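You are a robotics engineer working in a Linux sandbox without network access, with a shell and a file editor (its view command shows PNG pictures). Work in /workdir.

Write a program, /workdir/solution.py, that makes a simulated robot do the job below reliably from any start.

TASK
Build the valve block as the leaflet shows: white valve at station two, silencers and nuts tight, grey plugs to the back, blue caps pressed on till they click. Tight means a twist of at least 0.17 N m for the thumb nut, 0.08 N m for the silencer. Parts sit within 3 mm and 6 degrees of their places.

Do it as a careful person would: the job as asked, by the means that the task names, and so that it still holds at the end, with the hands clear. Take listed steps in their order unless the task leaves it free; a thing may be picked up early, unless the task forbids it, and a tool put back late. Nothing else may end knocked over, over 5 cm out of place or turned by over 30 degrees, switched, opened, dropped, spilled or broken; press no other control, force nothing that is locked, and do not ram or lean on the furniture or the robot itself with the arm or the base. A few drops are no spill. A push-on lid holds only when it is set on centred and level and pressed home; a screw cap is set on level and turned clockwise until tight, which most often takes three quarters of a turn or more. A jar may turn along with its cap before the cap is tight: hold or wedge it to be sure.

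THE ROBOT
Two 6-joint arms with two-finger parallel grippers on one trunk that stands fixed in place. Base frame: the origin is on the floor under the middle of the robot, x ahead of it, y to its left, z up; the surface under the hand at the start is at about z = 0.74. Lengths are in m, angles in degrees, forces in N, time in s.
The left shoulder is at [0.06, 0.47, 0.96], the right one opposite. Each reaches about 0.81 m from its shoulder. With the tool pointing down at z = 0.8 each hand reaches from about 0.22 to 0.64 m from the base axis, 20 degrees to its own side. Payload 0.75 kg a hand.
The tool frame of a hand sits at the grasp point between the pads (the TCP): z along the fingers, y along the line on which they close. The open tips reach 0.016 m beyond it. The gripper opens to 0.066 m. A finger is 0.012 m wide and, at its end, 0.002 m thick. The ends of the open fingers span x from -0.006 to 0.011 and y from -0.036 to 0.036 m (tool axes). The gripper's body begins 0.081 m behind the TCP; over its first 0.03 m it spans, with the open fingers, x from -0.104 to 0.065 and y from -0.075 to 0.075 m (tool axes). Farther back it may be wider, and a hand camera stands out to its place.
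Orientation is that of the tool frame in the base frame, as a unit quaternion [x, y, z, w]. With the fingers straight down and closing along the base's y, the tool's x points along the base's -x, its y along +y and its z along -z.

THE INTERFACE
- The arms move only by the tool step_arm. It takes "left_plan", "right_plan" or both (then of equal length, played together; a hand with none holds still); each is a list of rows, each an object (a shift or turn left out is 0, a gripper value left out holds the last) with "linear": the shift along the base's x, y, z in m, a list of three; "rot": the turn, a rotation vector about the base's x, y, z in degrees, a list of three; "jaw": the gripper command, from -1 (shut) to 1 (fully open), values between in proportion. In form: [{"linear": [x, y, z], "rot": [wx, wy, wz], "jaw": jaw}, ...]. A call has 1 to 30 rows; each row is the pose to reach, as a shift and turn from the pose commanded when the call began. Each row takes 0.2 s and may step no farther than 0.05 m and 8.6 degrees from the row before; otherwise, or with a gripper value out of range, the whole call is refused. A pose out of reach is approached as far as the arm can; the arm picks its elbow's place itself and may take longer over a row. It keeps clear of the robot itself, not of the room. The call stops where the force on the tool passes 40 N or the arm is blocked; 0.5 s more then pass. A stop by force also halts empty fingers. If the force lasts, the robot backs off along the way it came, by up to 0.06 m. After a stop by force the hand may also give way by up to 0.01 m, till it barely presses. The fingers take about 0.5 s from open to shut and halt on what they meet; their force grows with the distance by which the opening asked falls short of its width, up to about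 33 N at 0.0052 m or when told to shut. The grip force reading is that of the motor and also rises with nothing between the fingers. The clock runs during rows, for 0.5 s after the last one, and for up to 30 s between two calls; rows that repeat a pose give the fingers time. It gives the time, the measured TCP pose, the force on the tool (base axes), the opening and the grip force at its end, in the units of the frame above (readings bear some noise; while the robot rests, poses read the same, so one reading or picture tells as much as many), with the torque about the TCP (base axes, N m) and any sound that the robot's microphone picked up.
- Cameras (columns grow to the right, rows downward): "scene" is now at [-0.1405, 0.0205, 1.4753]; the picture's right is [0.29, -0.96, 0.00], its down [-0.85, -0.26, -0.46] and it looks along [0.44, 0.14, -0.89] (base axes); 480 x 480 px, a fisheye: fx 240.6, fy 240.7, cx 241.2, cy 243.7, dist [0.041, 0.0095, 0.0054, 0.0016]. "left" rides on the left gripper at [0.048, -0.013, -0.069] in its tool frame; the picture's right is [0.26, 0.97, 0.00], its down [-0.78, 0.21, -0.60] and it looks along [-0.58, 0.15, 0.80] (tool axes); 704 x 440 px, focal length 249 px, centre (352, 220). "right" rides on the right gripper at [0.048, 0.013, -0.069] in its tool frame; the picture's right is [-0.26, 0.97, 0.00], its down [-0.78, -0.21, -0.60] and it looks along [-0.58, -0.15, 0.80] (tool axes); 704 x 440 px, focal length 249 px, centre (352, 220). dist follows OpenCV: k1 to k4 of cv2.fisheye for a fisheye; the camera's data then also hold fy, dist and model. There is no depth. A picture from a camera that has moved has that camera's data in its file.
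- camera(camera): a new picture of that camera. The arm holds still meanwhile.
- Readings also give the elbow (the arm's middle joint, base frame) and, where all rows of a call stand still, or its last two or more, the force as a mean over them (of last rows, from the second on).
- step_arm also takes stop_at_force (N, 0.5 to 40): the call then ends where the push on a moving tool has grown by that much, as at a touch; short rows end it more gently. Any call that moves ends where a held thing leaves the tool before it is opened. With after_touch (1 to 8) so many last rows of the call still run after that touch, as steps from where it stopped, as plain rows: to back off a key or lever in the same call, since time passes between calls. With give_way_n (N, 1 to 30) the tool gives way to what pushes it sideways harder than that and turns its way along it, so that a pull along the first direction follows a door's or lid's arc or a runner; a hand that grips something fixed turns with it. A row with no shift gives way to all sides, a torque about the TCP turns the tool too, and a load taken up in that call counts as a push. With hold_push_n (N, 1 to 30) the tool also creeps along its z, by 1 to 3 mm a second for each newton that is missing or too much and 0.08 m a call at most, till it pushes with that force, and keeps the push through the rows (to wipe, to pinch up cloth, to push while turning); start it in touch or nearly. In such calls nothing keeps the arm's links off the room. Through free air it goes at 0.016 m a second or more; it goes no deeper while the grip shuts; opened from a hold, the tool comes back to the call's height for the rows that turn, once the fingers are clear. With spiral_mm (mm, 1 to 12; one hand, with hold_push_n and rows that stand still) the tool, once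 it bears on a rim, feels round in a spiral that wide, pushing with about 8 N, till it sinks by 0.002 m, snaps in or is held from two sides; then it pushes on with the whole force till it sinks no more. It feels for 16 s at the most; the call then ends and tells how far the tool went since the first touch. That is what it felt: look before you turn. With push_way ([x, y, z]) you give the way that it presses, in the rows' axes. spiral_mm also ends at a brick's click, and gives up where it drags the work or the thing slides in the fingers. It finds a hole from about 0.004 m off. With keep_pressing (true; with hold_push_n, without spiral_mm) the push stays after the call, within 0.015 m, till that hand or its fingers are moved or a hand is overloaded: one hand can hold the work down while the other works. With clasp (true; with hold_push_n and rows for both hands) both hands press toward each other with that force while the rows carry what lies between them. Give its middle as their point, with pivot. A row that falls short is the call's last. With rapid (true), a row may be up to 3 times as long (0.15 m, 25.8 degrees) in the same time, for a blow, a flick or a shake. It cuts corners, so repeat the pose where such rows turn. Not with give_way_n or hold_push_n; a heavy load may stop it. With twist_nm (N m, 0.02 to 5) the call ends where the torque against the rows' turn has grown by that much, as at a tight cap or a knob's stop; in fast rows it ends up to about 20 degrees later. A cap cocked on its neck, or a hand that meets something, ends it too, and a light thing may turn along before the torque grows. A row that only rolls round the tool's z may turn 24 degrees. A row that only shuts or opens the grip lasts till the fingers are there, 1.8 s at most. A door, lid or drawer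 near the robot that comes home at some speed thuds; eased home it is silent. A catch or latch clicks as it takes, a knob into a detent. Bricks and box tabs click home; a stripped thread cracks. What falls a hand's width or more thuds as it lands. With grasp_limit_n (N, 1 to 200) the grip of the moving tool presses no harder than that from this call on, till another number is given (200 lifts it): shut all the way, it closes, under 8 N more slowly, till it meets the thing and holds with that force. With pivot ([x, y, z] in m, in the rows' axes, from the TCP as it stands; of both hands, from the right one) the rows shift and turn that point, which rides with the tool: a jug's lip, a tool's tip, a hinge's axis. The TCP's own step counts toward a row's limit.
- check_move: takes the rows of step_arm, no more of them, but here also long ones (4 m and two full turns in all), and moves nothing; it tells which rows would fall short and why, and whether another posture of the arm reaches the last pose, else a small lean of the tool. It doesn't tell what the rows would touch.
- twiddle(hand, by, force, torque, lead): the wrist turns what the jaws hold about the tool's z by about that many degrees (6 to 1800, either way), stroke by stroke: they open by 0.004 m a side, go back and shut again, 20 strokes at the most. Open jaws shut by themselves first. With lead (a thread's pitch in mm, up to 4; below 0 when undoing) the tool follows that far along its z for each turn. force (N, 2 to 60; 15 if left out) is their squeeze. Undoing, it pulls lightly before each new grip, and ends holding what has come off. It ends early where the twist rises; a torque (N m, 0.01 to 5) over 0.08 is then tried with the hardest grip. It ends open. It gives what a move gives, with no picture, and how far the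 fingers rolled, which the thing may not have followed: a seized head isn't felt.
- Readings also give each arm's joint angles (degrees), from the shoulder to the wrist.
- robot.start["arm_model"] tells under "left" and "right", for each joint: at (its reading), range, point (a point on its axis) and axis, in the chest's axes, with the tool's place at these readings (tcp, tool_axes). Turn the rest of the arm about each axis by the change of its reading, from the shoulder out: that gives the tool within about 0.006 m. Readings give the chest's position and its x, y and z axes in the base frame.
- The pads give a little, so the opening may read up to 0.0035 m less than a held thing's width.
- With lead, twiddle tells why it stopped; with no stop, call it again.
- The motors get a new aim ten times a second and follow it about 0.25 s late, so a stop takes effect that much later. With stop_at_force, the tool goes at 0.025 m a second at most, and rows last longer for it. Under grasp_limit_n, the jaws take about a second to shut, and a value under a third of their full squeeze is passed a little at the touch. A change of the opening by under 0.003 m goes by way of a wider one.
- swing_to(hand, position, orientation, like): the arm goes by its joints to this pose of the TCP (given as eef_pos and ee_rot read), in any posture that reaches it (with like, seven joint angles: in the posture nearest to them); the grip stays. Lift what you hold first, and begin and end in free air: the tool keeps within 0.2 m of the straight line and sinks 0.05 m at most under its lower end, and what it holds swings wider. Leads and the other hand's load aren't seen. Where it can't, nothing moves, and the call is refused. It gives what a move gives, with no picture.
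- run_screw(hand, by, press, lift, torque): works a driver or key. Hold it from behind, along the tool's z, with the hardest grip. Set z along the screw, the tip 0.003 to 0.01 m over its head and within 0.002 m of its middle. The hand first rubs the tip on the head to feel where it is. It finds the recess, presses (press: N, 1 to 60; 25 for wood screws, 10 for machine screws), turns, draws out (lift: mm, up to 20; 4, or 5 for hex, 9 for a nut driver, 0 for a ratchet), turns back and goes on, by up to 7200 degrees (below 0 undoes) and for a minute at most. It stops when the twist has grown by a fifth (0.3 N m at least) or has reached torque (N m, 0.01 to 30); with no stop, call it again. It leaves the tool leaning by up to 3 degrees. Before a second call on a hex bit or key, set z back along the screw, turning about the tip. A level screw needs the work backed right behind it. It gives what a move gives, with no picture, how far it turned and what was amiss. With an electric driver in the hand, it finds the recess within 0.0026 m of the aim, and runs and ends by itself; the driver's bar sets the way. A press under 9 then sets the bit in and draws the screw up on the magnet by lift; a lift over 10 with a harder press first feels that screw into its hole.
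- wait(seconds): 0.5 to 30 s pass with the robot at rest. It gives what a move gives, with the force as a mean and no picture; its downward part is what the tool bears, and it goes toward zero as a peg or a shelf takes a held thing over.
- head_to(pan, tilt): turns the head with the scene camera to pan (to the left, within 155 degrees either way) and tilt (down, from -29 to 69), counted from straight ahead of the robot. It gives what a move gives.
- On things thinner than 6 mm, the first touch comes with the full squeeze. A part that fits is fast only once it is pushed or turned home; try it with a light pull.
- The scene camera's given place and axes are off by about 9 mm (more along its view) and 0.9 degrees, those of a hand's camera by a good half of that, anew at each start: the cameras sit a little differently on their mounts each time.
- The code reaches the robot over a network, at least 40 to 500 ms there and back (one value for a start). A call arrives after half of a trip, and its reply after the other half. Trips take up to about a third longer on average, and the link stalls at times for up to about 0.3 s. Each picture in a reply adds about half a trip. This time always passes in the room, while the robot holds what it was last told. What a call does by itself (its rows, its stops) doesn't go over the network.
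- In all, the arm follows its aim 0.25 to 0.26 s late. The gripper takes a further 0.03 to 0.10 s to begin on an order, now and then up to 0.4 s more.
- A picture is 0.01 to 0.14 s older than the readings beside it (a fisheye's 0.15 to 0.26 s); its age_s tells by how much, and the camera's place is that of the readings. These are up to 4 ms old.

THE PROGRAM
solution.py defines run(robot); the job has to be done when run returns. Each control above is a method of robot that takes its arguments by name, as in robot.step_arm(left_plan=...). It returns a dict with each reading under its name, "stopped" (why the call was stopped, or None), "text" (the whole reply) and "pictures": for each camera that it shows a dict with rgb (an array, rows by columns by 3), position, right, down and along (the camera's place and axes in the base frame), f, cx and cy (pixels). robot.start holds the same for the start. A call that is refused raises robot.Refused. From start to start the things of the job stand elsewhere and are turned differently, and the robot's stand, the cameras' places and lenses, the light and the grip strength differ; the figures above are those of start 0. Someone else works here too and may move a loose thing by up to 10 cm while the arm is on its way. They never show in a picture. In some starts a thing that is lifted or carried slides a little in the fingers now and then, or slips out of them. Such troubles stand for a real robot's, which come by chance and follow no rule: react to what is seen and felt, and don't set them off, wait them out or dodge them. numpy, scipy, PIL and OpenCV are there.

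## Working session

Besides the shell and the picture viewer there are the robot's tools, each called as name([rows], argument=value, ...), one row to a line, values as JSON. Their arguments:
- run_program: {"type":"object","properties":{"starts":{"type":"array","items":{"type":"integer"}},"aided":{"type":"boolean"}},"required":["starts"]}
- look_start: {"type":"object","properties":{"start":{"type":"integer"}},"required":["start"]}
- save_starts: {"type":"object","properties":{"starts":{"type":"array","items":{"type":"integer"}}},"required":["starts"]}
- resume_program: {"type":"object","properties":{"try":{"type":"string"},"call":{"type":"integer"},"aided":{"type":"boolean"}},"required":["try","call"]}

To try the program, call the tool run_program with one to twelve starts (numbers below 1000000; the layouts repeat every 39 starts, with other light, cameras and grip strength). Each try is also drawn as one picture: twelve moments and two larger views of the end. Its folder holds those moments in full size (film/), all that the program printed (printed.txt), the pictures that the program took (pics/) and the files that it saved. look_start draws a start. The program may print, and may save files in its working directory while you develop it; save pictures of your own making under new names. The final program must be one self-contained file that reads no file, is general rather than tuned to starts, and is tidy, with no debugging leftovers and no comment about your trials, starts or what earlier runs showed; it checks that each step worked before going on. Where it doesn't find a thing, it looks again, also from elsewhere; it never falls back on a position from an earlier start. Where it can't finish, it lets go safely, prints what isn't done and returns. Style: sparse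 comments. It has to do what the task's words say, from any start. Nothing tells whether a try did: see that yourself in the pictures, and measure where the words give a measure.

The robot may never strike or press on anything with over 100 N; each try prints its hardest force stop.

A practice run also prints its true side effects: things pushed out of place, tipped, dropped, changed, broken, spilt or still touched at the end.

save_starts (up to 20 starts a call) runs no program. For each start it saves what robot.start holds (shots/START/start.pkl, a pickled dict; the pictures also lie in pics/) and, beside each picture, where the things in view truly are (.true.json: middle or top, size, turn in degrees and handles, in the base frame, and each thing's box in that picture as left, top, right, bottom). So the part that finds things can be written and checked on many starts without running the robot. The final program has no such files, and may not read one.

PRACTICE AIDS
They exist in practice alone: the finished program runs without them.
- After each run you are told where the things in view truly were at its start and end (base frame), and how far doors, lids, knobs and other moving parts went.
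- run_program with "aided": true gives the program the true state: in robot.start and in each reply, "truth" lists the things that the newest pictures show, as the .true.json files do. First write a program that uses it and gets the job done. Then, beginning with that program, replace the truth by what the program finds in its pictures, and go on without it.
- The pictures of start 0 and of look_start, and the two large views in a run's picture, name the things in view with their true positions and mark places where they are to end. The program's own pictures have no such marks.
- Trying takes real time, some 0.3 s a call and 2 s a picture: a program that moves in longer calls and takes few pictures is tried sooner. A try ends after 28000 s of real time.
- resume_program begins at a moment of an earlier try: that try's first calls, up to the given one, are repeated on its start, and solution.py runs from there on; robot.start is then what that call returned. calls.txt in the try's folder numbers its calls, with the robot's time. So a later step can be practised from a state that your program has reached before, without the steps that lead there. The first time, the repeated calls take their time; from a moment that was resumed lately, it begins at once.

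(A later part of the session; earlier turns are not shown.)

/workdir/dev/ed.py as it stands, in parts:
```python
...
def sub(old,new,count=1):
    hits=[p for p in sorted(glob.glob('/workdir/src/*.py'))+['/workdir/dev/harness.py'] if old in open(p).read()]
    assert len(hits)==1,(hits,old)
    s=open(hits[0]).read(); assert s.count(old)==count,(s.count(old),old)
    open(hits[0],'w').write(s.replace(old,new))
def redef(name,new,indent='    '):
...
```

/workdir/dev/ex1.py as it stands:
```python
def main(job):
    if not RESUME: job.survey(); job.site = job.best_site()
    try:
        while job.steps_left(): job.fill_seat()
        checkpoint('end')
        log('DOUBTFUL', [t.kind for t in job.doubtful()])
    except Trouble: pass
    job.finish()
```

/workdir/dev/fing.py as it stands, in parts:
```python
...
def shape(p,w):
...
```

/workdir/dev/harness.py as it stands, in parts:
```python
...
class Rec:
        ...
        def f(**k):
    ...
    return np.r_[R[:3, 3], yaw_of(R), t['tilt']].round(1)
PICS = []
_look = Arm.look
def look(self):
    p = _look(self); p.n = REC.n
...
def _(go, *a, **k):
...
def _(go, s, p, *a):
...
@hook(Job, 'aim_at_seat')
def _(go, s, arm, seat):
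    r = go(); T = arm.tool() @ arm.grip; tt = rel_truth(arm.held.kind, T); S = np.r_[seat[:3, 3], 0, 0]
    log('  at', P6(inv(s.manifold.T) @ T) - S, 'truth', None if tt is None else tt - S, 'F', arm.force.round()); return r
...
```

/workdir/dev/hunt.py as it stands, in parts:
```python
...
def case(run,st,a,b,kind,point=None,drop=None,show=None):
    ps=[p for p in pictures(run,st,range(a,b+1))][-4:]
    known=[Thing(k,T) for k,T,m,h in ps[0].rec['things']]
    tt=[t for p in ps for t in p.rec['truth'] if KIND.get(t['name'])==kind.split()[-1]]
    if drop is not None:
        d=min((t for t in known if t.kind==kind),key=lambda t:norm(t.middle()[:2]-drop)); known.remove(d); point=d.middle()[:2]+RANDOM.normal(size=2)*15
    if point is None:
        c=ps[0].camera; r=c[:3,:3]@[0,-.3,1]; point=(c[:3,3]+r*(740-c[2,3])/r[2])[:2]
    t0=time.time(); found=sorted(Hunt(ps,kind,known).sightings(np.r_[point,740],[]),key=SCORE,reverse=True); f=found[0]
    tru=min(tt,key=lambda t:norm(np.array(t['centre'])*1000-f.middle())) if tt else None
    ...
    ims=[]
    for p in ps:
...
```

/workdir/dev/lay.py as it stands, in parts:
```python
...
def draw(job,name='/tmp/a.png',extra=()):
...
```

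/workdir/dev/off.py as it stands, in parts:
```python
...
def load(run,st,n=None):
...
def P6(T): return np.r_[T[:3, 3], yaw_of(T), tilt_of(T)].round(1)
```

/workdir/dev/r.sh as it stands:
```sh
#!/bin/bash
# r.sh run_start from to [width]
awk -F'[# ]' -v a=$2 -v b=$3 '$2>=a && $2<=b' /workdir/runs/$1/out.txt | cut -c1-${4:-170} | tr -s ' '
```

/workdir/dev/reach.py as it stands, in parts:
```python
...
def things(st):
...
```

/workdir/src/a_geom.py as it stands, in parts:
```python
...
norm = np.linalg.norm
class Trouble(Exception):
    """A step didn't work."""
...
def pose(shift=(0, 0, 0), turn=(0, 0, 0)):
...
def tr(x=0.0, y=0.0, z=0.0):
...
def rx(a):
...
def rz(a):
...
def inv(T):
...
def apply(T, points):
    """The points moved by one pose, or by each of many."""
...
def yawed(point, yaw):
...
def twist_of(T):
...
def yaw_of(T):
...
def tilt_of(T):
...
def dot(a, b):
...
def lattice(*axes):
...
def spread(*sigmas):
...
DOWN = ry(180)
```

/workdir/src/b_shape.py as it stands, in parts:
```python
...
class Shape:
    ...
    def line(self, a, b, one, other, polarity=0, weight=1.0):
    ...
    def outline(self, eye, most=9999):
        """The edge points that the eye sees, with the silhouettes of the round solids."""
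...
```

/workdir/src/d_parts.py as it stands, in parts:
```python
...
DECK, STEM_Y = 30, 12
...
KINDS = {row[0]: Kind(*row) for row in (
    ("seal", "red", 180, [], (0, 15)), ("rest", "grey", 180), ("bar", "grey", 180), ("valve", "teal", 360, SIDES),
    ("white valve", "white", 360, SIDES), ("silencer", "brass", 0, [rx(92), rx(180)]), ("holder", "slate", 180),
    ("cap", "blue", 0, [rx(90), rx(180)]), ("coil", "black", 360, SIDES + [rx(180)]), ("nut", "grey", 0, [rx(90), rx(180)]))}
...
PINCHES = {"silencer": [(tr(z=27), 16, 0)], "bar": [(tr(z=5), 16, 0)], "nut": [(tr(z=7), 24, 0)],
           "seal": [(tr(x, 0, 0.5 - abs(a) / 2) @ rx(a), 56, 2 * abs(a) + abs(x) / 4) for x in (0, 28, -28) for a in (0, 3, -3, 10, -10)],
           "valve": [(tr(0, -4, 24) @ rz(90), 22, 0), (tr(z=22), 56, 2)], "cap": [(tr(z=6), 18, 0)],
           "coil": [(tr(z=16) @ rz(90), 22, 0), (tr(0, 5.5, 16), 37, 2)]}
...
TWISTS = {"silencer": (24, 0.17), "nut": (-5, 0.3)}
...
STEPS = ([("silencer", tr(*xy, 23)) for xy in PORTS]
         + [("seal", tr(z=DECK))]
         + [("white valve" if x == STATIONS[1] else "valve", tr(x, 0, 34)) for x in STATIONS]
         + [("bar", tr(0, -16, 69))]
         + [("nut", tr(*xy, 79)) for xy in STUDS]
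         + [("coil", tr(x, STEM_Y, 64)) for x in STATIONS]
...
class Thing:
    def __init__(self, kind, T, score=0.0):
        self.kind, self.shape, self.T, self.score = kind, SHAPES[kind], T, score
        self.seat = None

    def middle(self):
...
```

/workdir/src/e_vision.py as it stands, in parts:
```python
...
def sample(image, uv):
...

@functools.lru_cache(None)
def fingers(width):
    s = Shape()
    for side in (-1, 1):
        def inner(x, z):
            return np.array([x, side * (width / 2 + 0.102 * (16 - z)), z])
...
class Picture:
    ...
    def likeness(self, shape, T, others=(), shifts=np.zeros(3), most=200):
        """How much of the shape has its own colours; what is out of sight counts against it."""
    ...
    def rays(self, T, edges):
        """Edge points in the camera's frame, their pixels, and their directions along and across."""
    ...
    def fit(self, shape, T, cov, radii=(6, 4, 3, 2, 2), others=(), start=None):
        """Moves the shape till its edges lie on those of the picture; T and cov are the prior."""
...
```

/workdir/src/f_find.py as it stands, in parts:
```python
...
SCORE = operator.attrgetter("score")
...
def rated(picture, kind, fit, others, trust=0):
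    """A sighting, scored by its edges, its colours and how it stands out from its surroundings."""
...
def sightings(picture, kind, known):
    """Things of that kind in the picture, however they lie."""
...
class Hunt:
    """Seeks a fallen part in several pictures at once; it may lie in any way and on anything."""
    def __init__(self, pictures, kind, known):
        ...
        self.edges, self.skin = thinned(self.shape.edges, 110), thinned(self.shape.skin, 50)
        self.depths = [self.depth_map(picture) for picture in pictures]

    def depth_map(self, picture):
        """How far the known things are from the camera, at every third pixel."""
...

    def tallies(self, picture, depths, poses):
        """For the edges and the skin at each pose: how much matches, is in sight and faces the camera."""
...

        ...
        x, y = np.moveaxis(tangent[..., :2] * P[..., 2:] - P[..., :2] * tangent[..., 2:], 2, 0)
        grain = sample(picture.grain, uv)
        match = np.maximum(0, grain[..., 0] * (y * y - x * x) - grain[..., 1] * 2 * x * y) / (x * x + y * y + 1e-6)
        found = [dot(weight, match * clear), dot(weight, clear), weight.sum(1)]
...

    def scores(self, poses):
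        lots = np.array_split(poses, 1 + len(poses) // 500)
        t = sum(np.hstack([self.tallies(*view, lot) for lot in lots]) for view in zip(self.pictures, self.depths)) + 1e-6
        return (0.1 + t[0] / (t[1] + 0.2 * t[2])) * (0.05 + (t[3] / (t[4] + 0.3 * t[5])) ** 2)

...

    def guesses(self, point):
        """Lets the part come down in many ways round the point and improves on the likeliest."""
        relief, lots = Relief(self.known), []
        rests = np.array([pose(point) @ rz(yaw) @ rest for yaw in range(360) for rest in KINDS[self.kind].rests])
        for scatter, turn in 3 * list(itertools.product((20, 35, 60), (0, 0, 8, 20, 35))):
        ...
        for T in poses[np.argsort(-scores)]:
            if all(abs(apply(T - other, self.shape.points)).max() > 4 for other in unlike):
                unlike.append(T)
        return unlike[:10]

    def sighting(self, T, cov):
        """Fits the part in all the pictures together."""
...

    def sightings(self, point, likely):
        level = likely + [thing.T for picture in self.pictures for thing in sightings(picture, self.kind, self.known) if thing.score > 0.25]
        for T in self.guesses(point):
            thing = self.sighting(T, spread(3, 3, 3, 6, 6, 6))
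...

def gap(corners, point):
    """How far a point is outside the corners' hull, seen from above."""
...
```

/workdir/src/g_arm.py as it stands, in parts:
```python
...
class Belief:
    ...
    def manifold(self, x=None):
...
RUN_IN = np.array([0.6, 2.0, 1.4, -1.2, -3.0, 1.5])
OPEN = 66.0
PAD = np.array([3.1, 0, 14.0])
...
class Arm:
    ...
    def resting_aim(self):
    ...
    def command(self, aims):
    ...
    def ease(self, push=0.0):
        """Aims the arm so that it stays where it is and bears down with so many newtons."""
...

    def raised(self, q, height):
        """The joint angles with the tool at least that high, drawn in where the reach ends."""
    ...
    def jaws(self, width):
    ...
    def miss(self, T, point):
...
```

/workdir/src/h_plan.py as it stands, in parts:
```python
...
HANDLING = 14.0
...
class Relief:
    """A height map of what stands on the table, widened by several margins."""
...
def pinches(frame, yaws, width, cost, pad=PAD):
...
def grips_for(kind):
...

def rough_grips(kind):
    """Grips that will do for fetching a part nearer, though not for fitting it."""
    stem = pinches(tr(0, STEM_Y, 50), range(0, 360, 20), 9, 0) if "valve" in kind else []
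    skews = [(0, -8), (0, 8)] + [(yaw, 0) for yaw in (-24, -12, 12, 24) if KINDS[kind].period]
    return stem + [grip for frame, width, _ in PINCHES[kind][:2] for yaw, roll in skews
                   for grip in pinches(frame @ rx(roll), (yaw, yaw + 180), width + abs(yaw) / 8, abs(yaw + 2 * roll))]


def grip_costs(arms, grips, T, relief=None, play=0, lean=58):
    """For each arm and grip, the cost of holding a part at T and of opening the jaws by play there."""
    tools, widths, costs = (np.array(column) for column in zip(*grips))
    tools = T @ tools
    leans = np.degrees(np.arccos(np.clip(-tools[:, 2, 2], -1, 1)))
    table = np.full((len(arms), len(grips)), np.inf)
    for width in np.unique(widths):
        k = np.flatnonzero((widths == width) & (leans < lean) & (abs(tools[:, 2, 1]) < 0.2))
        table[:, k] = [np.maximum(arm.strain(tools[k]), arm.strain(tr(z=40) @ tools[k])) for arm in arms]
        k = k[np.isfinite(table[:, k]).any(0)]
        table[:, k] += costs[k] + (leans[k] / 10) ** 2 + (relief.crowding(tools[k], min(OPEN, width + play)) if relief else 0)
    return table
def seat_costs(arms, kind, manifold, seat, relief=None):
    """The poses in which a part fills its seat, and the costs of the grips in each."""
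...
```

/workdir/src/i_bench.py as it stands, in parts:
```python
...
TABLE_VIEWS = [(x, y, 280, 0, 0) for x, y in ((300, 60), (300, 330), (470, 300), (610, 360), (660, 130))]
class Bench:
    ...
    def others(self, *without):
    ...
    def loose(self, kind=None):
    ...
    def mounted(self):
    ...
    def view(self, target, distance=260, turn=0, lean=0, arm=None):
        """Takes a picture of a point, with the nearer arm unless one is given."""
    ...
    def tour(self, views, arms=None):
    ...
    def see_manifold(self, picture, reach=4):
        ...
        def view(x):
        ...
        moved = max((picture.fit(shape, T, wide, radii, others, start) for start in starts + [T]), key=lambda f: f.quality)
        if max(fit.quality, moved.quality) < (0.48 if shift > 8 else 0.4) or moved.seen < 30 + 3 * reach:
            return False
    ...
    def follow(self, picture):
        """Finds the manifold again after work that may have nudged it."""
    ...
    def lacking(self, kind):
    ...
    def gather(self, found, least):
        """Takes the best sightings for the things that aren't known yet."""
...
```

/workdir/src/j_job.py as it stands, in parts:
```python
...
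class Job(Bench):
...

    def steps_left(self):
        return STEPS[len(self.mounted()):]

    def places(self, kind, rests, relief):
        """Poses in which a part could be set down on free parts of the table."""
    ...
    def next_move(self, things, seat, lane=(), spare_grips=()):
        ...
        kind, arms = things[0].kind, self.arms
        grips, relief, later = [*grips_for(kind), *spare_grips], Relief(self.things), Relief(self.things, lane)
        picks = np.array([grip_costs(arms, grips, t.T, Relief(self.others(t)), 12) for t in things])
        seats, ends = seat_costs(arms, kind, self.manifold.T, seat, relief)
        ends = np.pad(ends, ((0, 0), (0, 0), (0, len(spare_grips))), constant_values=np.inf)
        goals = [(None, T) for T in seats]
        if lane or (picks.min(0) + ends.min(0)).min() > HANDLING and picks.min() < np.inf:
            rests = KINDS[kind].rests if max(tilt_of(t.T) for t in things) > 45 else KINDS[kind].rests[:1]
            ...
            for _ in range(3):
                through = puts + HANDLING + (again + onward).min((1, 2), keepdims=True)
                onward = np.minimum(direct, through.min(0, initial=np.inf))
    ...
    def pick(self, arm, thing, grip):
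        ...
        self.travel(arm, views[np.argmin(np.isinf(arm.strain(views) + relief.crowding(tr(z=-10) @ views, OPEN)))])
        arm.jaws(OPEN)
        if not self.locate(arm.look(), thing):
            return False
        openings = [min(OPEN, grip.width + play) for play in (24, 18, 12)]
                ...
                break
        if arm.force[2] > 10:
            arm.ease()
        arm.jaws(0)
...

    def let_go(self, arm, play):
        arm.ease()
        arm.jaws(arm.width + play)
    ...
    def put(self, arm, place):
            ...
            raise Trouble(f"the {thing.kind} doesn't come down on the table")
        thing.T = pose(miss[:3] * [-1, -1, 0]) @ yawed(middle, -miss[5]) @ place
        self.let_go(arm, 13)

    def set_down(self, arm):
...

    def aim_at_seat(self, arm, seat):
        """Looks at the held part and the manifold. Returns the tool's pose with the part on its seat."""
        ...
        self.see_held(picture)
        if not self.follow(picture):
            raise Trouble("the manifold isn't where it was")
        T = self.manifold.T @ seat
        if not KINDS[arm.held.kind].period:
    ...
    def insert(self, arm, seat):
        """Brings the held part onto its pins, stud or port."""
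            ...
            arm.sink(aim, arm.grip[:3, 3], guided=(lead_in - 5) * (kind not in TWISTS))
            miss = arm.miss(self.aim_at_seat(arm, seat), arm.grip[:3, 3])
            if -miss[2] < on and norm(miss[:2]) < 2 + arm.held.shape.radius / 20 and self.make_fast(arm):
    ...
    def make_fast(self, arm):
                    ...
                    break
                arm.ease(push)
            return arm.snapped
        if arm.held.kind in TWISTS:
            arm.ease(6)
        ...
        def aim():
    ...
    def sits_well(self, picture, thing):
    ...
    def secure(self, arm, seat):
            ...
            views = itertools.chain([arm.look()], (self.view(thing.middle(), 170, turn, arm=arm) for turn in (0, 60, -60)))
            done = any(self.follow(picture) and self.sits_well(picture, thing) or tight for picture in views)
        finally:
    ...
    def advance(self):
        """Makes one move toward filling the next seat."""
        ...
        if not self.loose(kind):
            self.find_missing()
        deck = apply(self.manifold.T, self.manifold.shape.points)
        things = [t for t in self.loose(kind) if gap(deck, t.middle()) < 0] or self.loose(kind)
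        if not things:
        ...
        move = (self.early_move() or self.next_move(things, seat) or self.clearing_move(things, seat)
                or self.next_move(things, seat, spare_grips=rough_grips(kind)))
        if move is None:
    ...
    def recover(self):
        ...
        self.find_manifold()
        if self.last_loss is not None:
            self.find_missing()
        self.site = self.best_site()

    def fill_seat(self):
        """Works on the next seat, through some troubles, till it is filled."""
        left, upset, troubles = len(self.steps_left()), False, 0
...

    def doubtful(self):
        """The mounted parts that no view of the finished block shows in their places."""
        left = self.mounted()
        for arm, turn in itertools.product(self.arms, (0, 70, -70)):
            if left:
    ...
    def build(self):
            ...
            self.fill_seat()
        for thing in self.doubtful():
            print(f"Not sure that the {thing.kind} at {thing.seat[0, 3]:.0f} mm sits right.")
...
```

View /tmp/a.png

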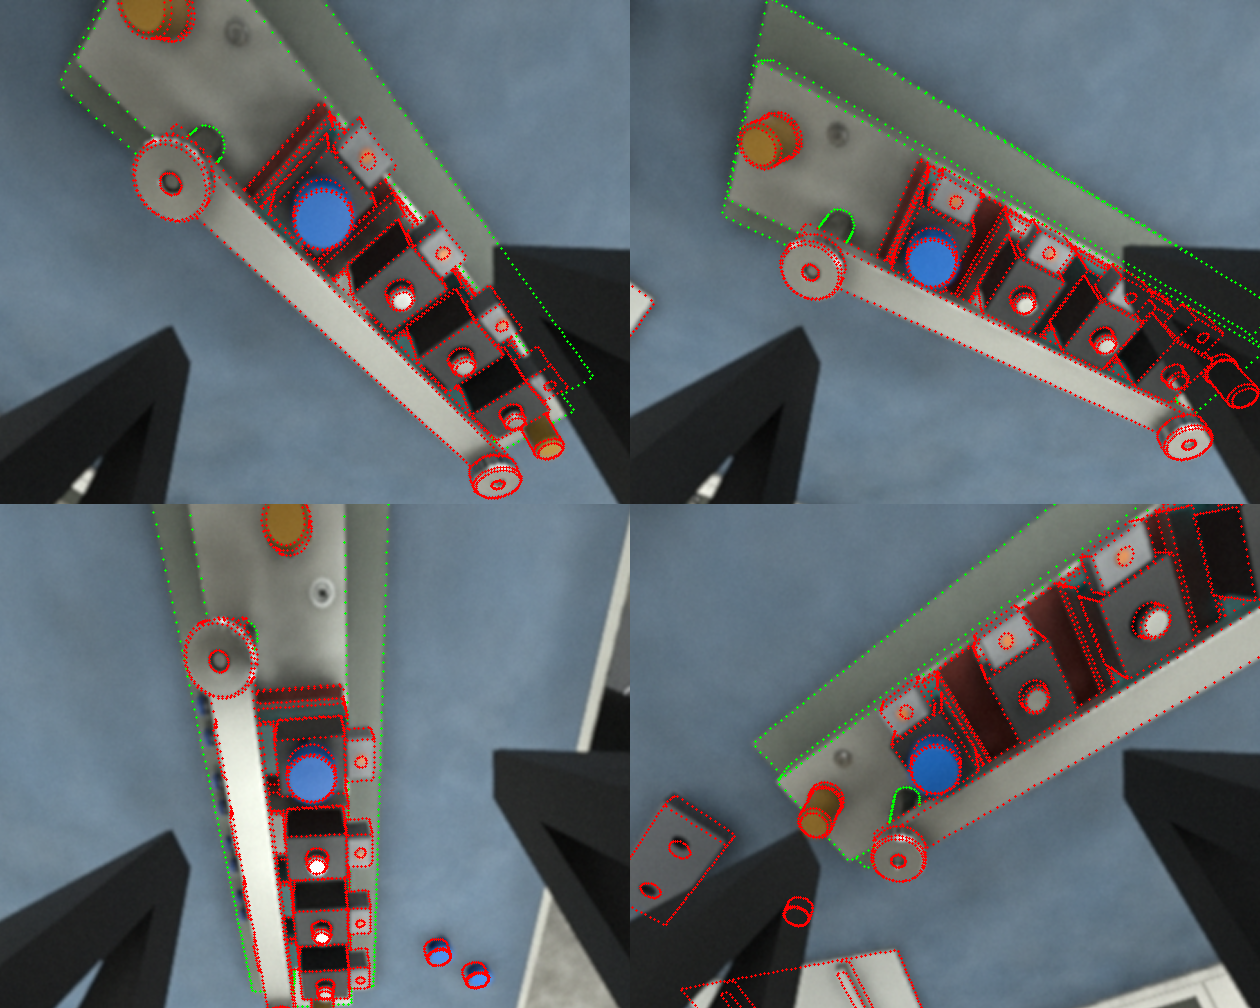

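```bash
cd /workdir/dev; cat > /tmp/e.py <<'E'
import sys; sys.path.insert(0,'/workdir/dev')
from ed import *
sub('''    def guesses(self, point):
        """Lets the part come down in many ways round the point and improves on the likeliest."""
        relief, lots = Relief(self.known), []
''','''    def guesses(self, point, seats):
        """Lets the part come down in many ways, round the point and on the seats, and improves on the likeliest."""
        relief, lots = Relief(self.known), [[seat @ tr(z=z) @ rz(yaw) for seat in seats for z in (0, 4, 8) for yaw in range(0, 360, 15)]]
''')
sub('''    def sightings(self, point, likely):
        level = likely + [thing.T''','''    def sightings(self, point, seats):
        level = [thing.T''')
sub("for T in self.guesses(point):","for T in self.guesses(point, seats):")
redef('find_missing','''
    def missing(self):
        return [kind for kind in KINDS if kind in PINCHES and self.lacking(kind)]

    def hunt_at(self, point):
        if self.missing():
            pictures = [self.view(point, *how) for how in ((220, 80), (220, 0), (220, -80), (330, 0))]
            for picture in pictures:
                self.follow(picture)
            for kind in self.missing():
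                seats = [self.manifold.T @ seat for other, seat in STEPS if other == kind]
                self.gather(list(Hunt(pictures, kind, self.things).sightings(point, seats)), 0.35)

    def find_missing(self):
        """Looks for lost parts where the last one went missing, then all over the table and the manifold."""
        loss, self.last_loss, found = self.last_loss, None, []
        if loss is not None:
            self.hunt_at(loss)
        for dx, dy, turn in ((70, -70, -30), (0, 130, 30), (100, 50, 0)):
            for arm, (x, y, *_) in itertools.product(self.arms, TABLE_VIEWS):
                for picture in self.tour([(x + dx, y + dy, 240, turn, 0)] if self.missing() else [], [arm]):
                    found += [thing for kind in self.missing() for thing in sightings(picture, kind, self.things)]
                    self.gather(found, 0.4)
            faint = [t for t in sorted(found, key=SCORE) if self.lacking(t.kind) and t.score > 0.15][-1:]
            for point in [t.middle() for t in faint] + [apply(self.manifold.T, (-3 * turn, 0, DECK))]:
                self.hunt_at(point)
            found = []
''')
redef('steps_left','''
    def steps_left(self):
        return [(kind, seat) for kind, seat in STEPS if all(norm((t.seat - seat)[:3, 3]) > 1 for t in self.mounted())]
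''')
sub("(0.48 if shift > 8 else 0.4)","(0.48 if shift > 8 else 0.33)")
# ease / unload
sub('''    def raised(self, q, height):''','''    def unload(self):
        """Takes the push off the shoulder alone, whose friction keeps the hand from rising."""
        self.command([np.r_[self.resting_aim()[:2], self.aim[2:]]] * 2)

    def raised(self, q, height):''')
sub('''    def let_go(self, arm, play):
        arm.ease()''','''    def let_go(self, arm, play):
        arm.unload()''')
sub('''        if arm.force[2] > 10:
            arm.ease()''','''        if arm.force[2] > 10:
            arm.unload()''')
sub('''                arm.ease(push)
            return arm.snapped''','''                arm.ease(push)
            arm.ease(5)
            return arm.snapped''')
# aim_at_seat
sub('''    def aim_at_seat(self, arm, seat):''','''    def aim_at_seat(self, arm, seat, close=False):''')
sub('''        if not self.follow(picture):
            raise Trouble("the manifold isn't where it was")
        T = self''','''        if not (self.follow(picture) or close):
            raise Trouble("the manifold isn't where it was")
        T = self''')
sub("miss = arm.miss(self.aim_at_seat(arm, seat), arm.grip[:3, 3])","miss = arm.miss(self.aim_at_seat(arm, seat, close=True), arm.grip[:3, 3])")
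sub("def _(go, s, arm, seat):","def _(go, s, arm, seat, **k):")
sub("self.sits_well(picture, thing) or tight for picture in views)","self.sits_well(picture, thing) or fast for picture in views)")
sub('''            arm.jaws(OPEN)
            views = itertools.chain''','''            arm.jaws(OPEN)
            fast = tight or thing.kind == "cap" and arm.snapped
            views = itertools.chain''')
# planner loop
sub("        self.seat = None\n","        self.seat, self.handled = None, 0\n")
sub('''        thing.T = pose(miss[:3] * [-1, -1, 0]) @ yawed(middle, -miss[5]) @ place
''','''        thing.T = pose(miss[:3] * [-1, -1, 0]) @ yawed(middle, -miss[5]) @ place
        thing.handled += 1
''')
sub('''        goals = [(None, T) for T in seats]
        if lane or (picks.min(0) + ends.min(0)).min() > HANDLING and''','''        goals, handling = [(None, T) for T in seats], HANDLING * (1 + max(t.handled for t in things) ** 2 / 2)
        if lane or (picks.min(0) + ends.min(0)).min() > handling and''')
sub("through = puts + HANDLING + (again + onward)","through = puts + handling + (np.maximum(again, puts) + onward)")
sub('''        k = np.flatnonzero((widths == width) & (leans < lean) & (abs(tools[:, 2, 1]) < 0.2))''','''        k = np.flatnonzero((widths == width) & (leans < lean) & (rolls < max(0.2, rolls.min() + 0.1)))''')
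sub('''    leans = np.degrees(np.arccos(np.clip(-tools[:, 2, 2], -1, 1)))
''','''    leans, rolls = np.degrees(np.arccos(np.clip(-tools[:, 2, 2], -1, 1))), abs(tools[:, 2, 1])
''')
# recheck
sub('''    def doubtful(self):
        """The mounted parts that no view of the finished block shows in their places."""
        left = self.mounted()
''','''    def doubtful(self, left):
        """Those of the mounted parts that no view shows in their places."""
''')
sub("for thing in self.doubtful():","for thing in self.doubtful(self.mounted()):")
sub('''        if self.last_loss is not None:
            self.find_missing()
''','''        if self.last_loss is not None:
            uncovered = [t for t in self.mounted() if "valve" in t.kind and self.steps_left()[0][0] in ("valve", "white valve", "bar")]
            for thing in self.doubtful(uncovered):
                self.things.remove(thing)
            self.find_missing()
''')
E
python /tmp/e.py; sed -i 's/job.doubtful()/job.doubtful(job.mounted())/' ex1.py; sed -i 's/sightings(np.r_\[point,740\],\[\])/sightings(np.r_[point,740],[known[0].T@s for k,s in STEPS if k==kind])/' hunt.py; python - <<'E'
s=open('/workdir/dev/off.py').read()
if 'Thing.handled' not in s: open('/workdir/dev/off.py','a').write("Thing.handled=0; Arm.sides=RUN_IN\n")
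s=open('/workdir/dev/harness.py').read()
if 'Thing.handled' not in s: open('/workdir/dev/harness.py','w').write(s.replace("PICS = []\n","PICS = []\nThing.handled=0\n"))
E
timeout 500 python hunt.py "[('043',56,1222,1228,k,None,(400,-230)) for k in ('nut','cap')]+[('043',56,1222,1228,'coil',None,(400,-170))]"; ./r.sh 043_start55 405 540 | grep -v "locate True\|held\|home" | cut -c1-130;  ./r.sh 043_start59 456 532 | grep -v "locate True\|home" | cut -c1-130; ./r.sh 043_start56 305 400 | grep -v "locate True\|home" | cut -c1-130
```

```text
043 56 nut 4 10s score 0.29 next 0.24 [ 415. -201.  818.] [120.6  68.4] | (array([ 412., -255.,  826.]), array([-33.5,   0. ]))
043 56 cap 4 11s score 0.56 next 0.00 [ 386. -216.  840.] [-81.6   0.4] | (array([ 387., -216.,  838.]), array([26.5,  0. ]))
043 56 coil 4 15s score 0.38 next 0.35 [ 384. -137.  818.] [86.2  0.4] | (array([ 383., -176.,  818.]), array([86.5,  0. ]))
#406 picked True 0.51 w 55.0 [ 0.3 0. -0.9 -0.2 0. 0. ]
#408 TROUBLE the arm was stopped on its way
#419 found valve 0.59 [ 539. -180. 750. 13. 90.]
#419 SITE [ 407.2 -112.4 740. -91.9 0. ]
#419 MOVE valve left w 22 [ 646. 151. 740. -121. 0.] lean 30 -> seat -60.0 lean 30 [-65. 58. 49. 29. 63. -75.]
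#433 picked True 0.61 w 21.3 [ 0.5 -0. -0.5 -0.1 0.4 -0. ]
#436 at [ 0. -0.9 19.2 0.4 0.8] truth [ 0. -0.1 20. -0. 0. ] F [ 1. -2. 2.]
#442 at [ 1.2 -1.1 5.8 -0. 2.9] truth [ 0.9 0.9 6. -0. 0. ] F [-10. 18. 9.]
#445 at [ 0.1 -0.4 23. 0.1 1.6] truth [-0.1 0.9 22. -0. 1. ] F [ 1. -2. 2.]
#451 at [ 2.6 1.4 8.5 -0.1 0.7] truth [ 1.9 2. 7. -1. 3. ] F [-6. 12. 5.]
#454 at [ 0.6 0.9 21.4 0.2 0.2] truth [ 0.9 0.9 20. -0. 3. ] F [ 1. -3. 3.]
#460 at [ 1.5 -3.6 8. -0.2 0.5] truth [ 1.1 -3.1 6. -1. 3. ] F [-4. 5. 6.]
#463 at [-0.6 0.4 22. 0.1 0.3] truth [-1.1 0.9 21. -0. 3. ] F [ 1. -3. 2.]
#470 at [ 0.8 -1.2 1.3 -0.3 0.9] truth [ 0. -0.1 0. -1. 2. ] F [-2. 1. 7.]
#475 SITS valve 0.77 [ 0.3 -0.3 0.2 -0.3 0.4] truth [-59. -0.1 34. -0. 0. ]
#475 CK 951 cpu 200 mb 245
#475 MOVE white valve right w 22 [301. -1. 740. 0. 0.] lean 8 -> seat -20.0 lean 8 [ 51. 38. 82. -10. 57. -120.]
#487 picked True 0.76 w 21.3 [0.1 0. 1.1 0.2 0.4 0. ]
#491 at [ 1.6 1.3 22.6 -0.3 0.8] truth [ 1. 0.3 21. -0. 0. ] F [2. 2. 4.]
#496 at [-1.2 0.4 8.1 0. 0.4] truth [-1. 0.3 7. -0. 1. ] F [-2. -3. 10.]
#499 at [-0.3 -1.7 20.6 0.7 0.9] truth [ 0. -1.7 19. -0. 1. ] F [2. 3. 4.]
#507 at [ 0.2 1.8 0.9 -0.3 1.3] truth [ 0. 0.3 0. -0. 0. ] F [-5. -7. 13.]
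#512 SITS white valve 0.84 [-0.1 0.3 0.6 -0.3 0.2] truth [-20. 0.3 34. -0. 0. ]
#512 CK 1020 cpu 206 mb 245
#512 MOVE valve right w 56 [ 539. -180. 750. 13. 90.] lean 7 -> [ 316. -298. 751. -60. 90.] lean 8 [ 34. 20. 130. 12. 32. -96.]
#526 picked True 0.46 w 55.0 [-0.6 -0. 1.6 -0.2 -0.4 0. ]
#540 MOVE valve right w 56 [ 316. -296. 751. -60. 90.] lean 37 -> [ 520. -250. 740. 120. 0.] lean 52 [ 45. 57. 70. -54. 80. 131.]
#456 SITS valve 0.68 [ 0. 0.2 -0.9 -0.7 0.4] truth [-60.1 0.1 34. 0. 0. ]
#456 CK 973 cpu 140 mb 251
#456 MOVE white valve left w 22 [ 638. 125. 740. -159. 0.] lean 30 -> seat -20.0 lean 30 [-64. 58. 48. 27. 65. 102.]
#469 picked True 0.63 w 21.4 [ 0.3 -0. 1.6 0. 0.4 -0. ]
#473 held 0.65 [-2.2 -0.1 3.9 0.2 -3.5 -0.1]
#473 at [-0.8 -2.6 19. 0.4 3.4] truth [-1.1 -0.9 17. 1. 3. ] F [-2. 1. 1.]
#480 at [ 0.3 0.3 5.6 -0.1 0.3] truth [0. 0. 6. 0. 1.] F [-8. 9. 6.]
#483 at [-1.3 1. 17.4 0. 0.9] truth [-1. 1.1 18. 0. 0. ] F [-1. 2. 2.]
#488 at [0.4 0.5 5.7 0.3 0.9] truth [0. 1. 6. 0. 1.] F [-5. 6. 7.]
#491 at [ 1.6 0.3 25.5 0.1 0.6] truth [ 1. -0. 25. 0. 1.] F [ 0. -3. 3.]
#498 at [ 0.4 0.5 5.6 -0.1 0.4] truth [0. 0. 6. 0. 0.] F [-4. -2. 12.]
#501 at [-1.1 -0.7 20.5 -0.2 0.7] truth [-1.1 -0.9 21. 0. 0. ] F [-1. -1. 3.]
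#513 at [-0.1 0.1 5.2 0. 0.6] truth [0. 0. 6. 0. 0.] F [-4. 2. 6.]
#516 at [-1.8 -1.5 20.3 0.2 0.4] truth [-1.1 -1.9 21. 1. 0. ] F [-4. 6. 2.]
#527 at [-0.3 -0.1 -0.6 -0.1 0.5] truth [0. 0. 0. 0. 0.] F [-11. 21. 9.]
#532 SITS white valve 0.75 [ 0.1 -0.1 0.6 0.3 0.3] truth [-20. 0. 34. 0. 0.]
#532 CK 1110 cpu 155 mb 251
#532 MOVE valve left w 56 [498. 369. 739. 98. 0.] lean 22 -> seat 20.0 lean 23 [ -52. 62. 38. -18. 61. -140.]
#305 SITS silencer 0.67 [-0. 0. -0.4 0. 0.3] truth [-134.2 8.3 23. -60. 0. ]
#305 CK 545 cpu 130 mb 263
#305 MOVE silencer right w 16 [ 372. -447. 740. -0. 0.] lean 0 -> seat 134.0 lean 0 [53. 56. 48. -5. 74. -0.]
#315 picked True 0.6 w 14.8 [-1. 0. 0.5 -0.2 0. 0. ]
#319 at [ -3.4 1. 20.3 129.9 0.6] truth [ -3.2 0.4 21. -130. 1. ] F [ -8. -13. 0.]
#327 at [ 0.7 -1.8 5.7 129.8 0.7] truth [ 1. -2.2 7. -130. 1. ] F [ -8. -14. 7.]
#330 at [ -1.9 0.6 24.1 130.1 0.3] truth [ -2.2 0.5 25. -130. 1. ] F [2. 2. 2.]
#344 at [ 2. -1. 5.9 130.1 0.8] truth [ 1.9 -1.1 7. -129. 0. ] F [ -7. -11. 8.]
#347 at [ -0.4 -0.7 23. 129.8 0.2] truth [ -0.2 -0.3 24. -129. 1. ] F [2. 3. 3.]
#352 at [ 2.2 -1.5 6.2 129.8 0.2] truth [ 2. -2.1 7. -129. 2. ] F [ -9. -14. 7.]
#355 at [ 0.6 -0.4 23.7 130.3 0.7] truth [ 0.8 -0.2 24. -128. 2. ] F [2. 2. 3.]
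#360 held 0.47 [ 0. -0.1 0.3 -0.2 -0.7 0. ]
#360 at [ 1.3 -1.1 3.9 130.2 1. ] truth [ 0.8 -0.2 4. -127. 8. ] F [ 1. 0. 12.]
#396 manifold right q 0.42 seen 252 [ 5.8 -8.23 0.06 -0. -0.02 -0.34]
```

```bash
cd /workdir/dev; cat > /tmp/t.py <<'E'
import sys; sys.path.insert(0,'/workdir/dev')
from off import *
for kind,at in (('nut',(400,-230)),('coil',(383,-176))):
    ps=list(pictures('043',56,range(1222,1229))); known=[Thing(k,T) for k,T,m,h in ps[0].rec['things']]
    d=min((t for t in known if t.kind==kind),key=lambda t:norm(t.middle()[:2]-at)); known.remove(d)
    h=Hunt(ps,kind,known); G=h.guesses(np.r_[at,740],[d.T]); P=np.array([d.T]+G[:3])
    print(h.scores(P)); t=sum(h.tallies(p,dm,P) for p,dm in zip(ps,h.depths)); print(t.round(0))
    for T in P: print(P6(T),h.sighting(T,spread(3,3,2,.1,.1,6)).score)
    for p in ps: f=p.fit(d.shape,d.T,spread(*[1]*6),(3,2,2),known); print(f.quality,p.likeness(d.shape,f.T,known),rated(p,kind,f,known).score)
E
timeout 300 python /tmp/t.py
```

```text
[0.38 0.48 0.47 0.46]
[[ 94. 150. 146. 137.]
 [150. 193. 191. 181.]
 [190. 193. 191. 196.]
 [479.  67.  72.  55.]
 [479.  67.  73.  55.]
 [479.  67.  73.  55.]]
[ 412.2 -255.4  819.   -33.5    0. ] 0.5692556841024266
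[ 409.2 -141.7  826.6   78.    64.8] 0.270312021646429
[ 406.7 -210.2  822.    67.    63.6] 0.22035356577631057
[ 421.3 -151.8  831.6  -95.4  107.4] 0.1706275248949955
0.5822678485766513 0.9999999984043237 0.5775467569909386
0.6550060537659147 0.9999999983442033 0.6461546195370151
0.4949592640954753 0.9999999984543788 0.48486786087420375
0.5768656028271879 0.9999999982556506 0.5695568973634729
[0.15 0.22 0.22 0.22]
[[ 150.  136.  119.  158.]
 [ 246.  254.  242.  263.]
 [ 262.  266.  256.  271.]
 [ 648.  846.  834.  799.]
 [1053. 1056. 1007. 1071.]
 [1274. 1176. 1125. 1185.]]
[ 389.  -175.9  804.    86.5    0. ] 0.36377038033891007
[ 396.8 -169.3  811.4   85.7   28.2] 0.203567894621964
[ 393.3 -170.1  809.5   90.1   20.9] 0.25131953447016436
[ 390.8 -174.5  808.6   89.1   10.2] 0.314299037808537
0.6031104762471436 0.4420827204524171 0.2666247200726901
0.5823269012588553 0.6520343951205325 0.3796971688247318
0.5639218011840446 0.37558192086163855 0.2117988333044585
0.5731055398245115 0.8681980089696318 0.49756908860510696
```

```bash
cd /workdir/dev; cat > /tmp/e.py <<'E'
import sys; sys.path.insert(0,'/workdir/dev')
from ed import *
sub('''        self.depths = [self.depth_map(picture) for picture in pictures]
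''','''        self.views = [(picture, self.depth_map(picture), self.unexplained(picture)) for picture in pictures]

    def unexplained(self, picture):
        """The picture's grain, weakened along the edges of the known things."""
        expected = np.zeros_like(picture.grain)
        for thing in self.known:
            _, pixels, alongs, _ = picture.rays(thing.T, picture.outline(thing.shape, thing.T))
            for uv, (x, y) in zip(np.clip(pixels, -99, 999), alongs):
                ends = (np.rint(uv + side * np.array([x, y])).astype(int).tolist() for side in (-2, 2))
                cv2.line(expected, *ends, (y * y - x * x, -2 * x * y), 3)
        return picture.grain - 0.8 * expected * np.maximum(0, dot(picture.grain, expected))[..., None]
''')
sub("def tallies(self, picture, depths, poses):","def tallies(self, picture, depths, grains, poses):")
sub('''        grain = sample(picture.grain, uv)
        match = np.maximum(0''','''        grain = sample(grains, uv)
        match = np.maximum(0''')
sub("for view in zip(self.pictures, self.depths))","for view in self.views)")
sub('''            if all(abs(apply(T - other, self.shape.points)).max() > 4 for other in unlike):
                unlike.append(T)
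        return unlike[:10]''','''            near = [other for other in unlike if norm(apply(T - other, self.shape.middle)) < 10]
            if len(near) < 5 and all(abs(apply(T - other, self.shape.points)).max() > 4 for other in near):
                unlike.append(T)
        return unlike[:14] + [lots[0][self.scores(np.array(lots[0])).argmax()]]''')
E
python /tmp/e.py; (timeout 500 python hunt.py "[('043',47,270,276,'seal'),('043',53,668,674,'seal'),('043',28,511,517,'valve'),('043',55,415,419,'valve'),('043',37,452,454,'seal')]" > /tmp/neg.txt 2>&1 &);  timeout 500 python hunt.py "[('043',56,1222,1228,k,None,(400,-230)) for k in ('nut','cap')]+[('043',56,1222,1228,'coil',None,(383,-176))]+[('043',28,511,517,k,None,(400,-50)) for k in ('white valve','nut','cap','bar')]"; cat /tmp/neg.txt
```

```text
043 56 nut 4 11s score 0.58 next 0.00 [ 412. -256.  826.] [100.4   0.6] | (array([ 412., -255.,  826.]), array([-33.5,   0. ]))
043 56 cap 4 8s score 0.55 next 0.00 [ 386. -216.  840.] [-81.7   0.4] | (array([ 387., -216.,  838.]), array([26.5,  0. ]))
043 56 coil 4 15s score 0.38 next 0.26 [ 384. -175.  817.] [86.   0.8] | (array([ 383., -176.,  818.]), array([86.5,  0. ]))
043 28 white valve 4 13s score 0.38 next 0.14 [423.  71. 806.] [-89.8   0.7] | (array([422.,  71., 806.]), array([-90.5,   0. ]))
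043 28 nut 4 11s score 0.76 next 0.18 [349. -46. 748.] [-0.  1.] | (array([345., -47., 747.]), array([-0.,  0.]))
043 28 cap 4 10s score 0.52 next 0.32 [317.  64. 746.] [166.8   0.1] | (array([320.,  20., 746.]), array([0., 0.]))
043 28 bar 4 9s score 0.62 next 0.50 [ 508. -278.  760.] [-106.     0.3] | (array([ 507., -278.,  760.]), array([74.,  0.]))
043 47 seal 4 12s score 0.86 next 0.16 [426. -53. 782.] [89.2 20.8] | (array([413., -58., 782.]), -91.0, 21)
043 53 seal 4 10s score 0.89 next 0.00 [419.  14. 772.] [89.6  0.1] | (array([418.,  12., 772.]), -90.0, 0)
043 28 valve 4 12s score 0.54 next 0.36 [424. -30. 806.] [-92.2  34. ] | (array([416., -37., 807.]), -93.0, 34)
043 55 valve 3 13s score 0.55 next 0.23 [ 570. -189.  750.] [-77.   90.1] | (array([ 567., -193.,  751.]), -50.0, 90)
043 37 seal 2 8s score 0.85 next 0.45 [ 495. -122.  747.] [-97.1   6.9] | (array([ 499., -125.,  747.]), 83.0, 7)
```

```bash
cd /workdir/dev; sed -i 's/sightings(point, seats)), 0.35)/sightings(point, seats)), 0.33)/' ../src/i_bench.py; cat > /tmp/t.py <<'E'
import sys; sys.path.insert(0,'/workdir/dev')
from off import *
out={}
for st,ck,a,b,kind in ((47,252,270,276,'seal'),(53,647,668,674,'seal'),(28,466,511,517,'valve')):
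    job=load('043',st,ck); ps=list(pictures('043',st,range(a,b+1))); known=[Thing(k,T) for k,T,m,h in ps[0].rec['things']]
    f=max(Hunt(ps,kind,known).sightings(known[0].T[:3,3]+[0,-30,0],[known[0].T@s for k,s in STEPS if k==kind]),key=SCORE)
    t=job.loose(kind)[0]; t.T=job.manifold.T@inv(known[0].T)@f.T; out[st]=(ck,kind,t.T)
pickle.dump(out,open('/tmp/cases.pkl','wb'))
E
timeout 300 python /tmp/t.py; cat > /tmp/t2.py <<'E'
import sys; sys.path.insert(0,'/workdir/dev')
from off import *
for st,(ck,kind,T) in pickle.load(open('/tmp/cases.pkl','rb')).items():
    job=load('043',st,ck); t=job.loose(kind)[0]; t.T=T
    def carry(m):
        print(st,m and (m.thing.kind,m.arm.hand,m.grip.width,m.grip.cost,round(180-tilt_of(m.thing.T@m.grip.T)),m.place is not None and P6(m.place)))
    print(grip_costs(job.arms,grips_for(kind),T).min(1),grip_costs(job.arms,grips_for(kind),T,Relief(job.others(t)),12).min(1))
    job.carry_out=carry; job.advance()
E
timeout 300 python /tmp/t2.py
```

```text
[25.51 21.32] [inf inf]
47 None
[1.33 2.76] [1.33 2.76]
53 None
[6.29 3.22] [6.29 3.22]
28 None
```

```bash
cd /workdir/dev; cat > /tmp/e.py <<'E'
import sys; sys.path.insert(0,'/workdir/dev')
from ed import *
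sub("(rolls < max(0.2, rolls.min() + 0.1))","(rolls < 0.65)")
sub("table[:, k] += costs[k] + (leans[k] / 10) ** 2 + (relief","table[:, k] += costs[k] + (relief")
sub('''    table = np.full((len(arms), len(grips)), np.inf)
''','''    costs = costs + (leans / 10) ** 2 + 100 * np.maximum(0, rolls - 0.15)
    table = np.full((len(arms), len(grips)), np.inf)
''')
redef('rough_grips','''
def rough_grips(kind):
    """Grips that will do for fetching a part, though not for fitting it."""
    if kind == "seal":
        return [grip for x, roll in lattice(range(-45, 46, 15), range(-35, 36, 7))
                for grip in pinches(tr(x) @ rx(roll) @ tr(z=1 - abs(roll) / 2.1), (0, 180), round(56 - roll ** 2 / 160), 20 + abs(x) / 3)]
    shifts = [tr(x) for x in (-40, -20, 20, 40)] if kind == "bar" else [tr(z=4)]
    skews = [rx(a) for a in (-8, 8)] + [rz(a) for a in (-24, -12, 12, 24) if KINDS[kind].period]
    grips = [grip for frame, width, _ in PINCHES[kind] for change in shifts + skews
             for grip in pinches(frame @ change, pinch_yaws(kind), width + abs(round(yaw_of(change) / 8)), 10 + norm(twist_of(change)) / 2)]
    return grips + (pinches(tr(0, STEM_Y, 50), range(0, 360, 20), 9, 0) if "valve" in kind else [])
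''',0)
sub('''@functools.lru_cache(None)
def grips_for(kind):
    turns, pad = np.arange(0, 360, 180 if KINDS[kind].period else 30), PAD * [kind not in TWISTS, 1, 1]
    return [grip for frame, width, cost in PINCHES[kind] for grip in pinches(frame, turns, width, cost, pad)]
''','''def pinch_yaws(kind):
    return range(0, 360, 180 if KINDS[kind].period else 30)


@functools.lru_cache(None)
def grips_for(kind):
    pad = PAD * [kind not in TWISTS, 1, 1]
    return [grip for frame, width, cost in PINCHES[kind] for grip in pinches(frame, pinch_yaws(kind), width, cost, pad)]
''')
sub('''        grips, relief, later = [*grips_for(kind), *spare_grips], Relief(self.things), Relief(self.things, lane)
''','''        staying = self.others(*things) if len(things) == 1 else self.things
        grips, relief, later = [*grips_for(kind), *spare_grips], Relief(staying), Relief(staying, lane)
''')
sub("if gap(deck, t.middle()) < 0] or self.loose(kind)","if gap(deck, t.middle()) < 0][:1] or self.loose(kind)")
E
python /tmp/e.py; time timeout 300 python /tmp/t2.py
```

```text
[27.16 24.83] [inf inf]
47 None
[1.33 2.76] [1.33 2.76]
53 ('seal', 'left', 56, 0.0, 8, False)
[6.29 3.22] [6.29 3.22]
28 ('valve', 'right', 56, 2, 34, False)
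real	0m13.300s
user	0m12.179s
sys	0m1.104s
```

```bash
cd /workdir/dev; cat > /tmp/t3.py <<'E'
import sys; sys.path.insert(0,'/workdir/dev')
from lay import *
ck,kind,T=pickle.load(open('/tmp/cases.pkl','rb'))[47]
job=load('043',47,ck); t=job.loose(kind)[0]; t.T=T; G=rough_grips(kind)
print(P6(inv(job.manifold.T)@T))
c=grip_costs(job.arms,G,T,Relief(job.others(t)),12); print(c.min(1),np.isfinite(c).sum())
for k in np.argsort(c.min(0))[:5]: print(c[:,k],twist_of(G[k].T@tr(*PAD)@DOWN).round())
pl=job.places(kind,KINDS[kind].rests[:1],Relief(job.others(t))); print(len(pl))
draw(job,extra=[Thing(kind,p) for p in pl])
E
timeout 300 python /tmp/t3.py
```

```text
[15.9 15.6 40.   0.1 20.8]
[33.26 25.63] 80
[  inf 25.63] [-15.  -1.  -5.   0.  22. 179.]
[  inf 25.78] [-15.  -3.  -8.  11.  32. 175.]
[  inf 26.06] [-15.  -3.  -8.   0.  33. 177.]
[  inf 26.11] [-15.  -3.  -8. -21.  -0.   0.]
[  inf 26.19] [-15.  -1.  -5. -14.  -0.   0.]
12
```

```bash
cd /workdir/dev; cat >> /tmp/t3.py <<'E'
g=grips_for(kind); R=Relief(job.others(t))
ends=seat_costs(job.arms,kind,job.manifold.T,tr(z=30),R)[1].min(0); print(ends.min(1))
for p in pl[:6]: print(P6(p),(grip_costs(job.arms,G,tr(z=11)@p,R,12)+c).min(1),(grip_costs(job.arms,g,tr(6)@p,R,16)+ends).min(1))
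E
timeout 300 python /tmp/t3.py | tail -7
```

```text
[4.4  0.33]
[540. -30. 740.  90.   0.] [inf inf] [inf inf]
[540. -30. 740. 120.   0.] [inf inf] [inf inf]
[540. -30. 740. -90.   0.] [inf inf] [inf inf]
[540. -30. 740. -60.   0.] [inf inf] [inf inf]
[270. 210. 740.  60.   0.] [inf inf] [11.85   inf]
[270. 210. 740. 150.   0.] [inf inf] [14.63   inf]
```

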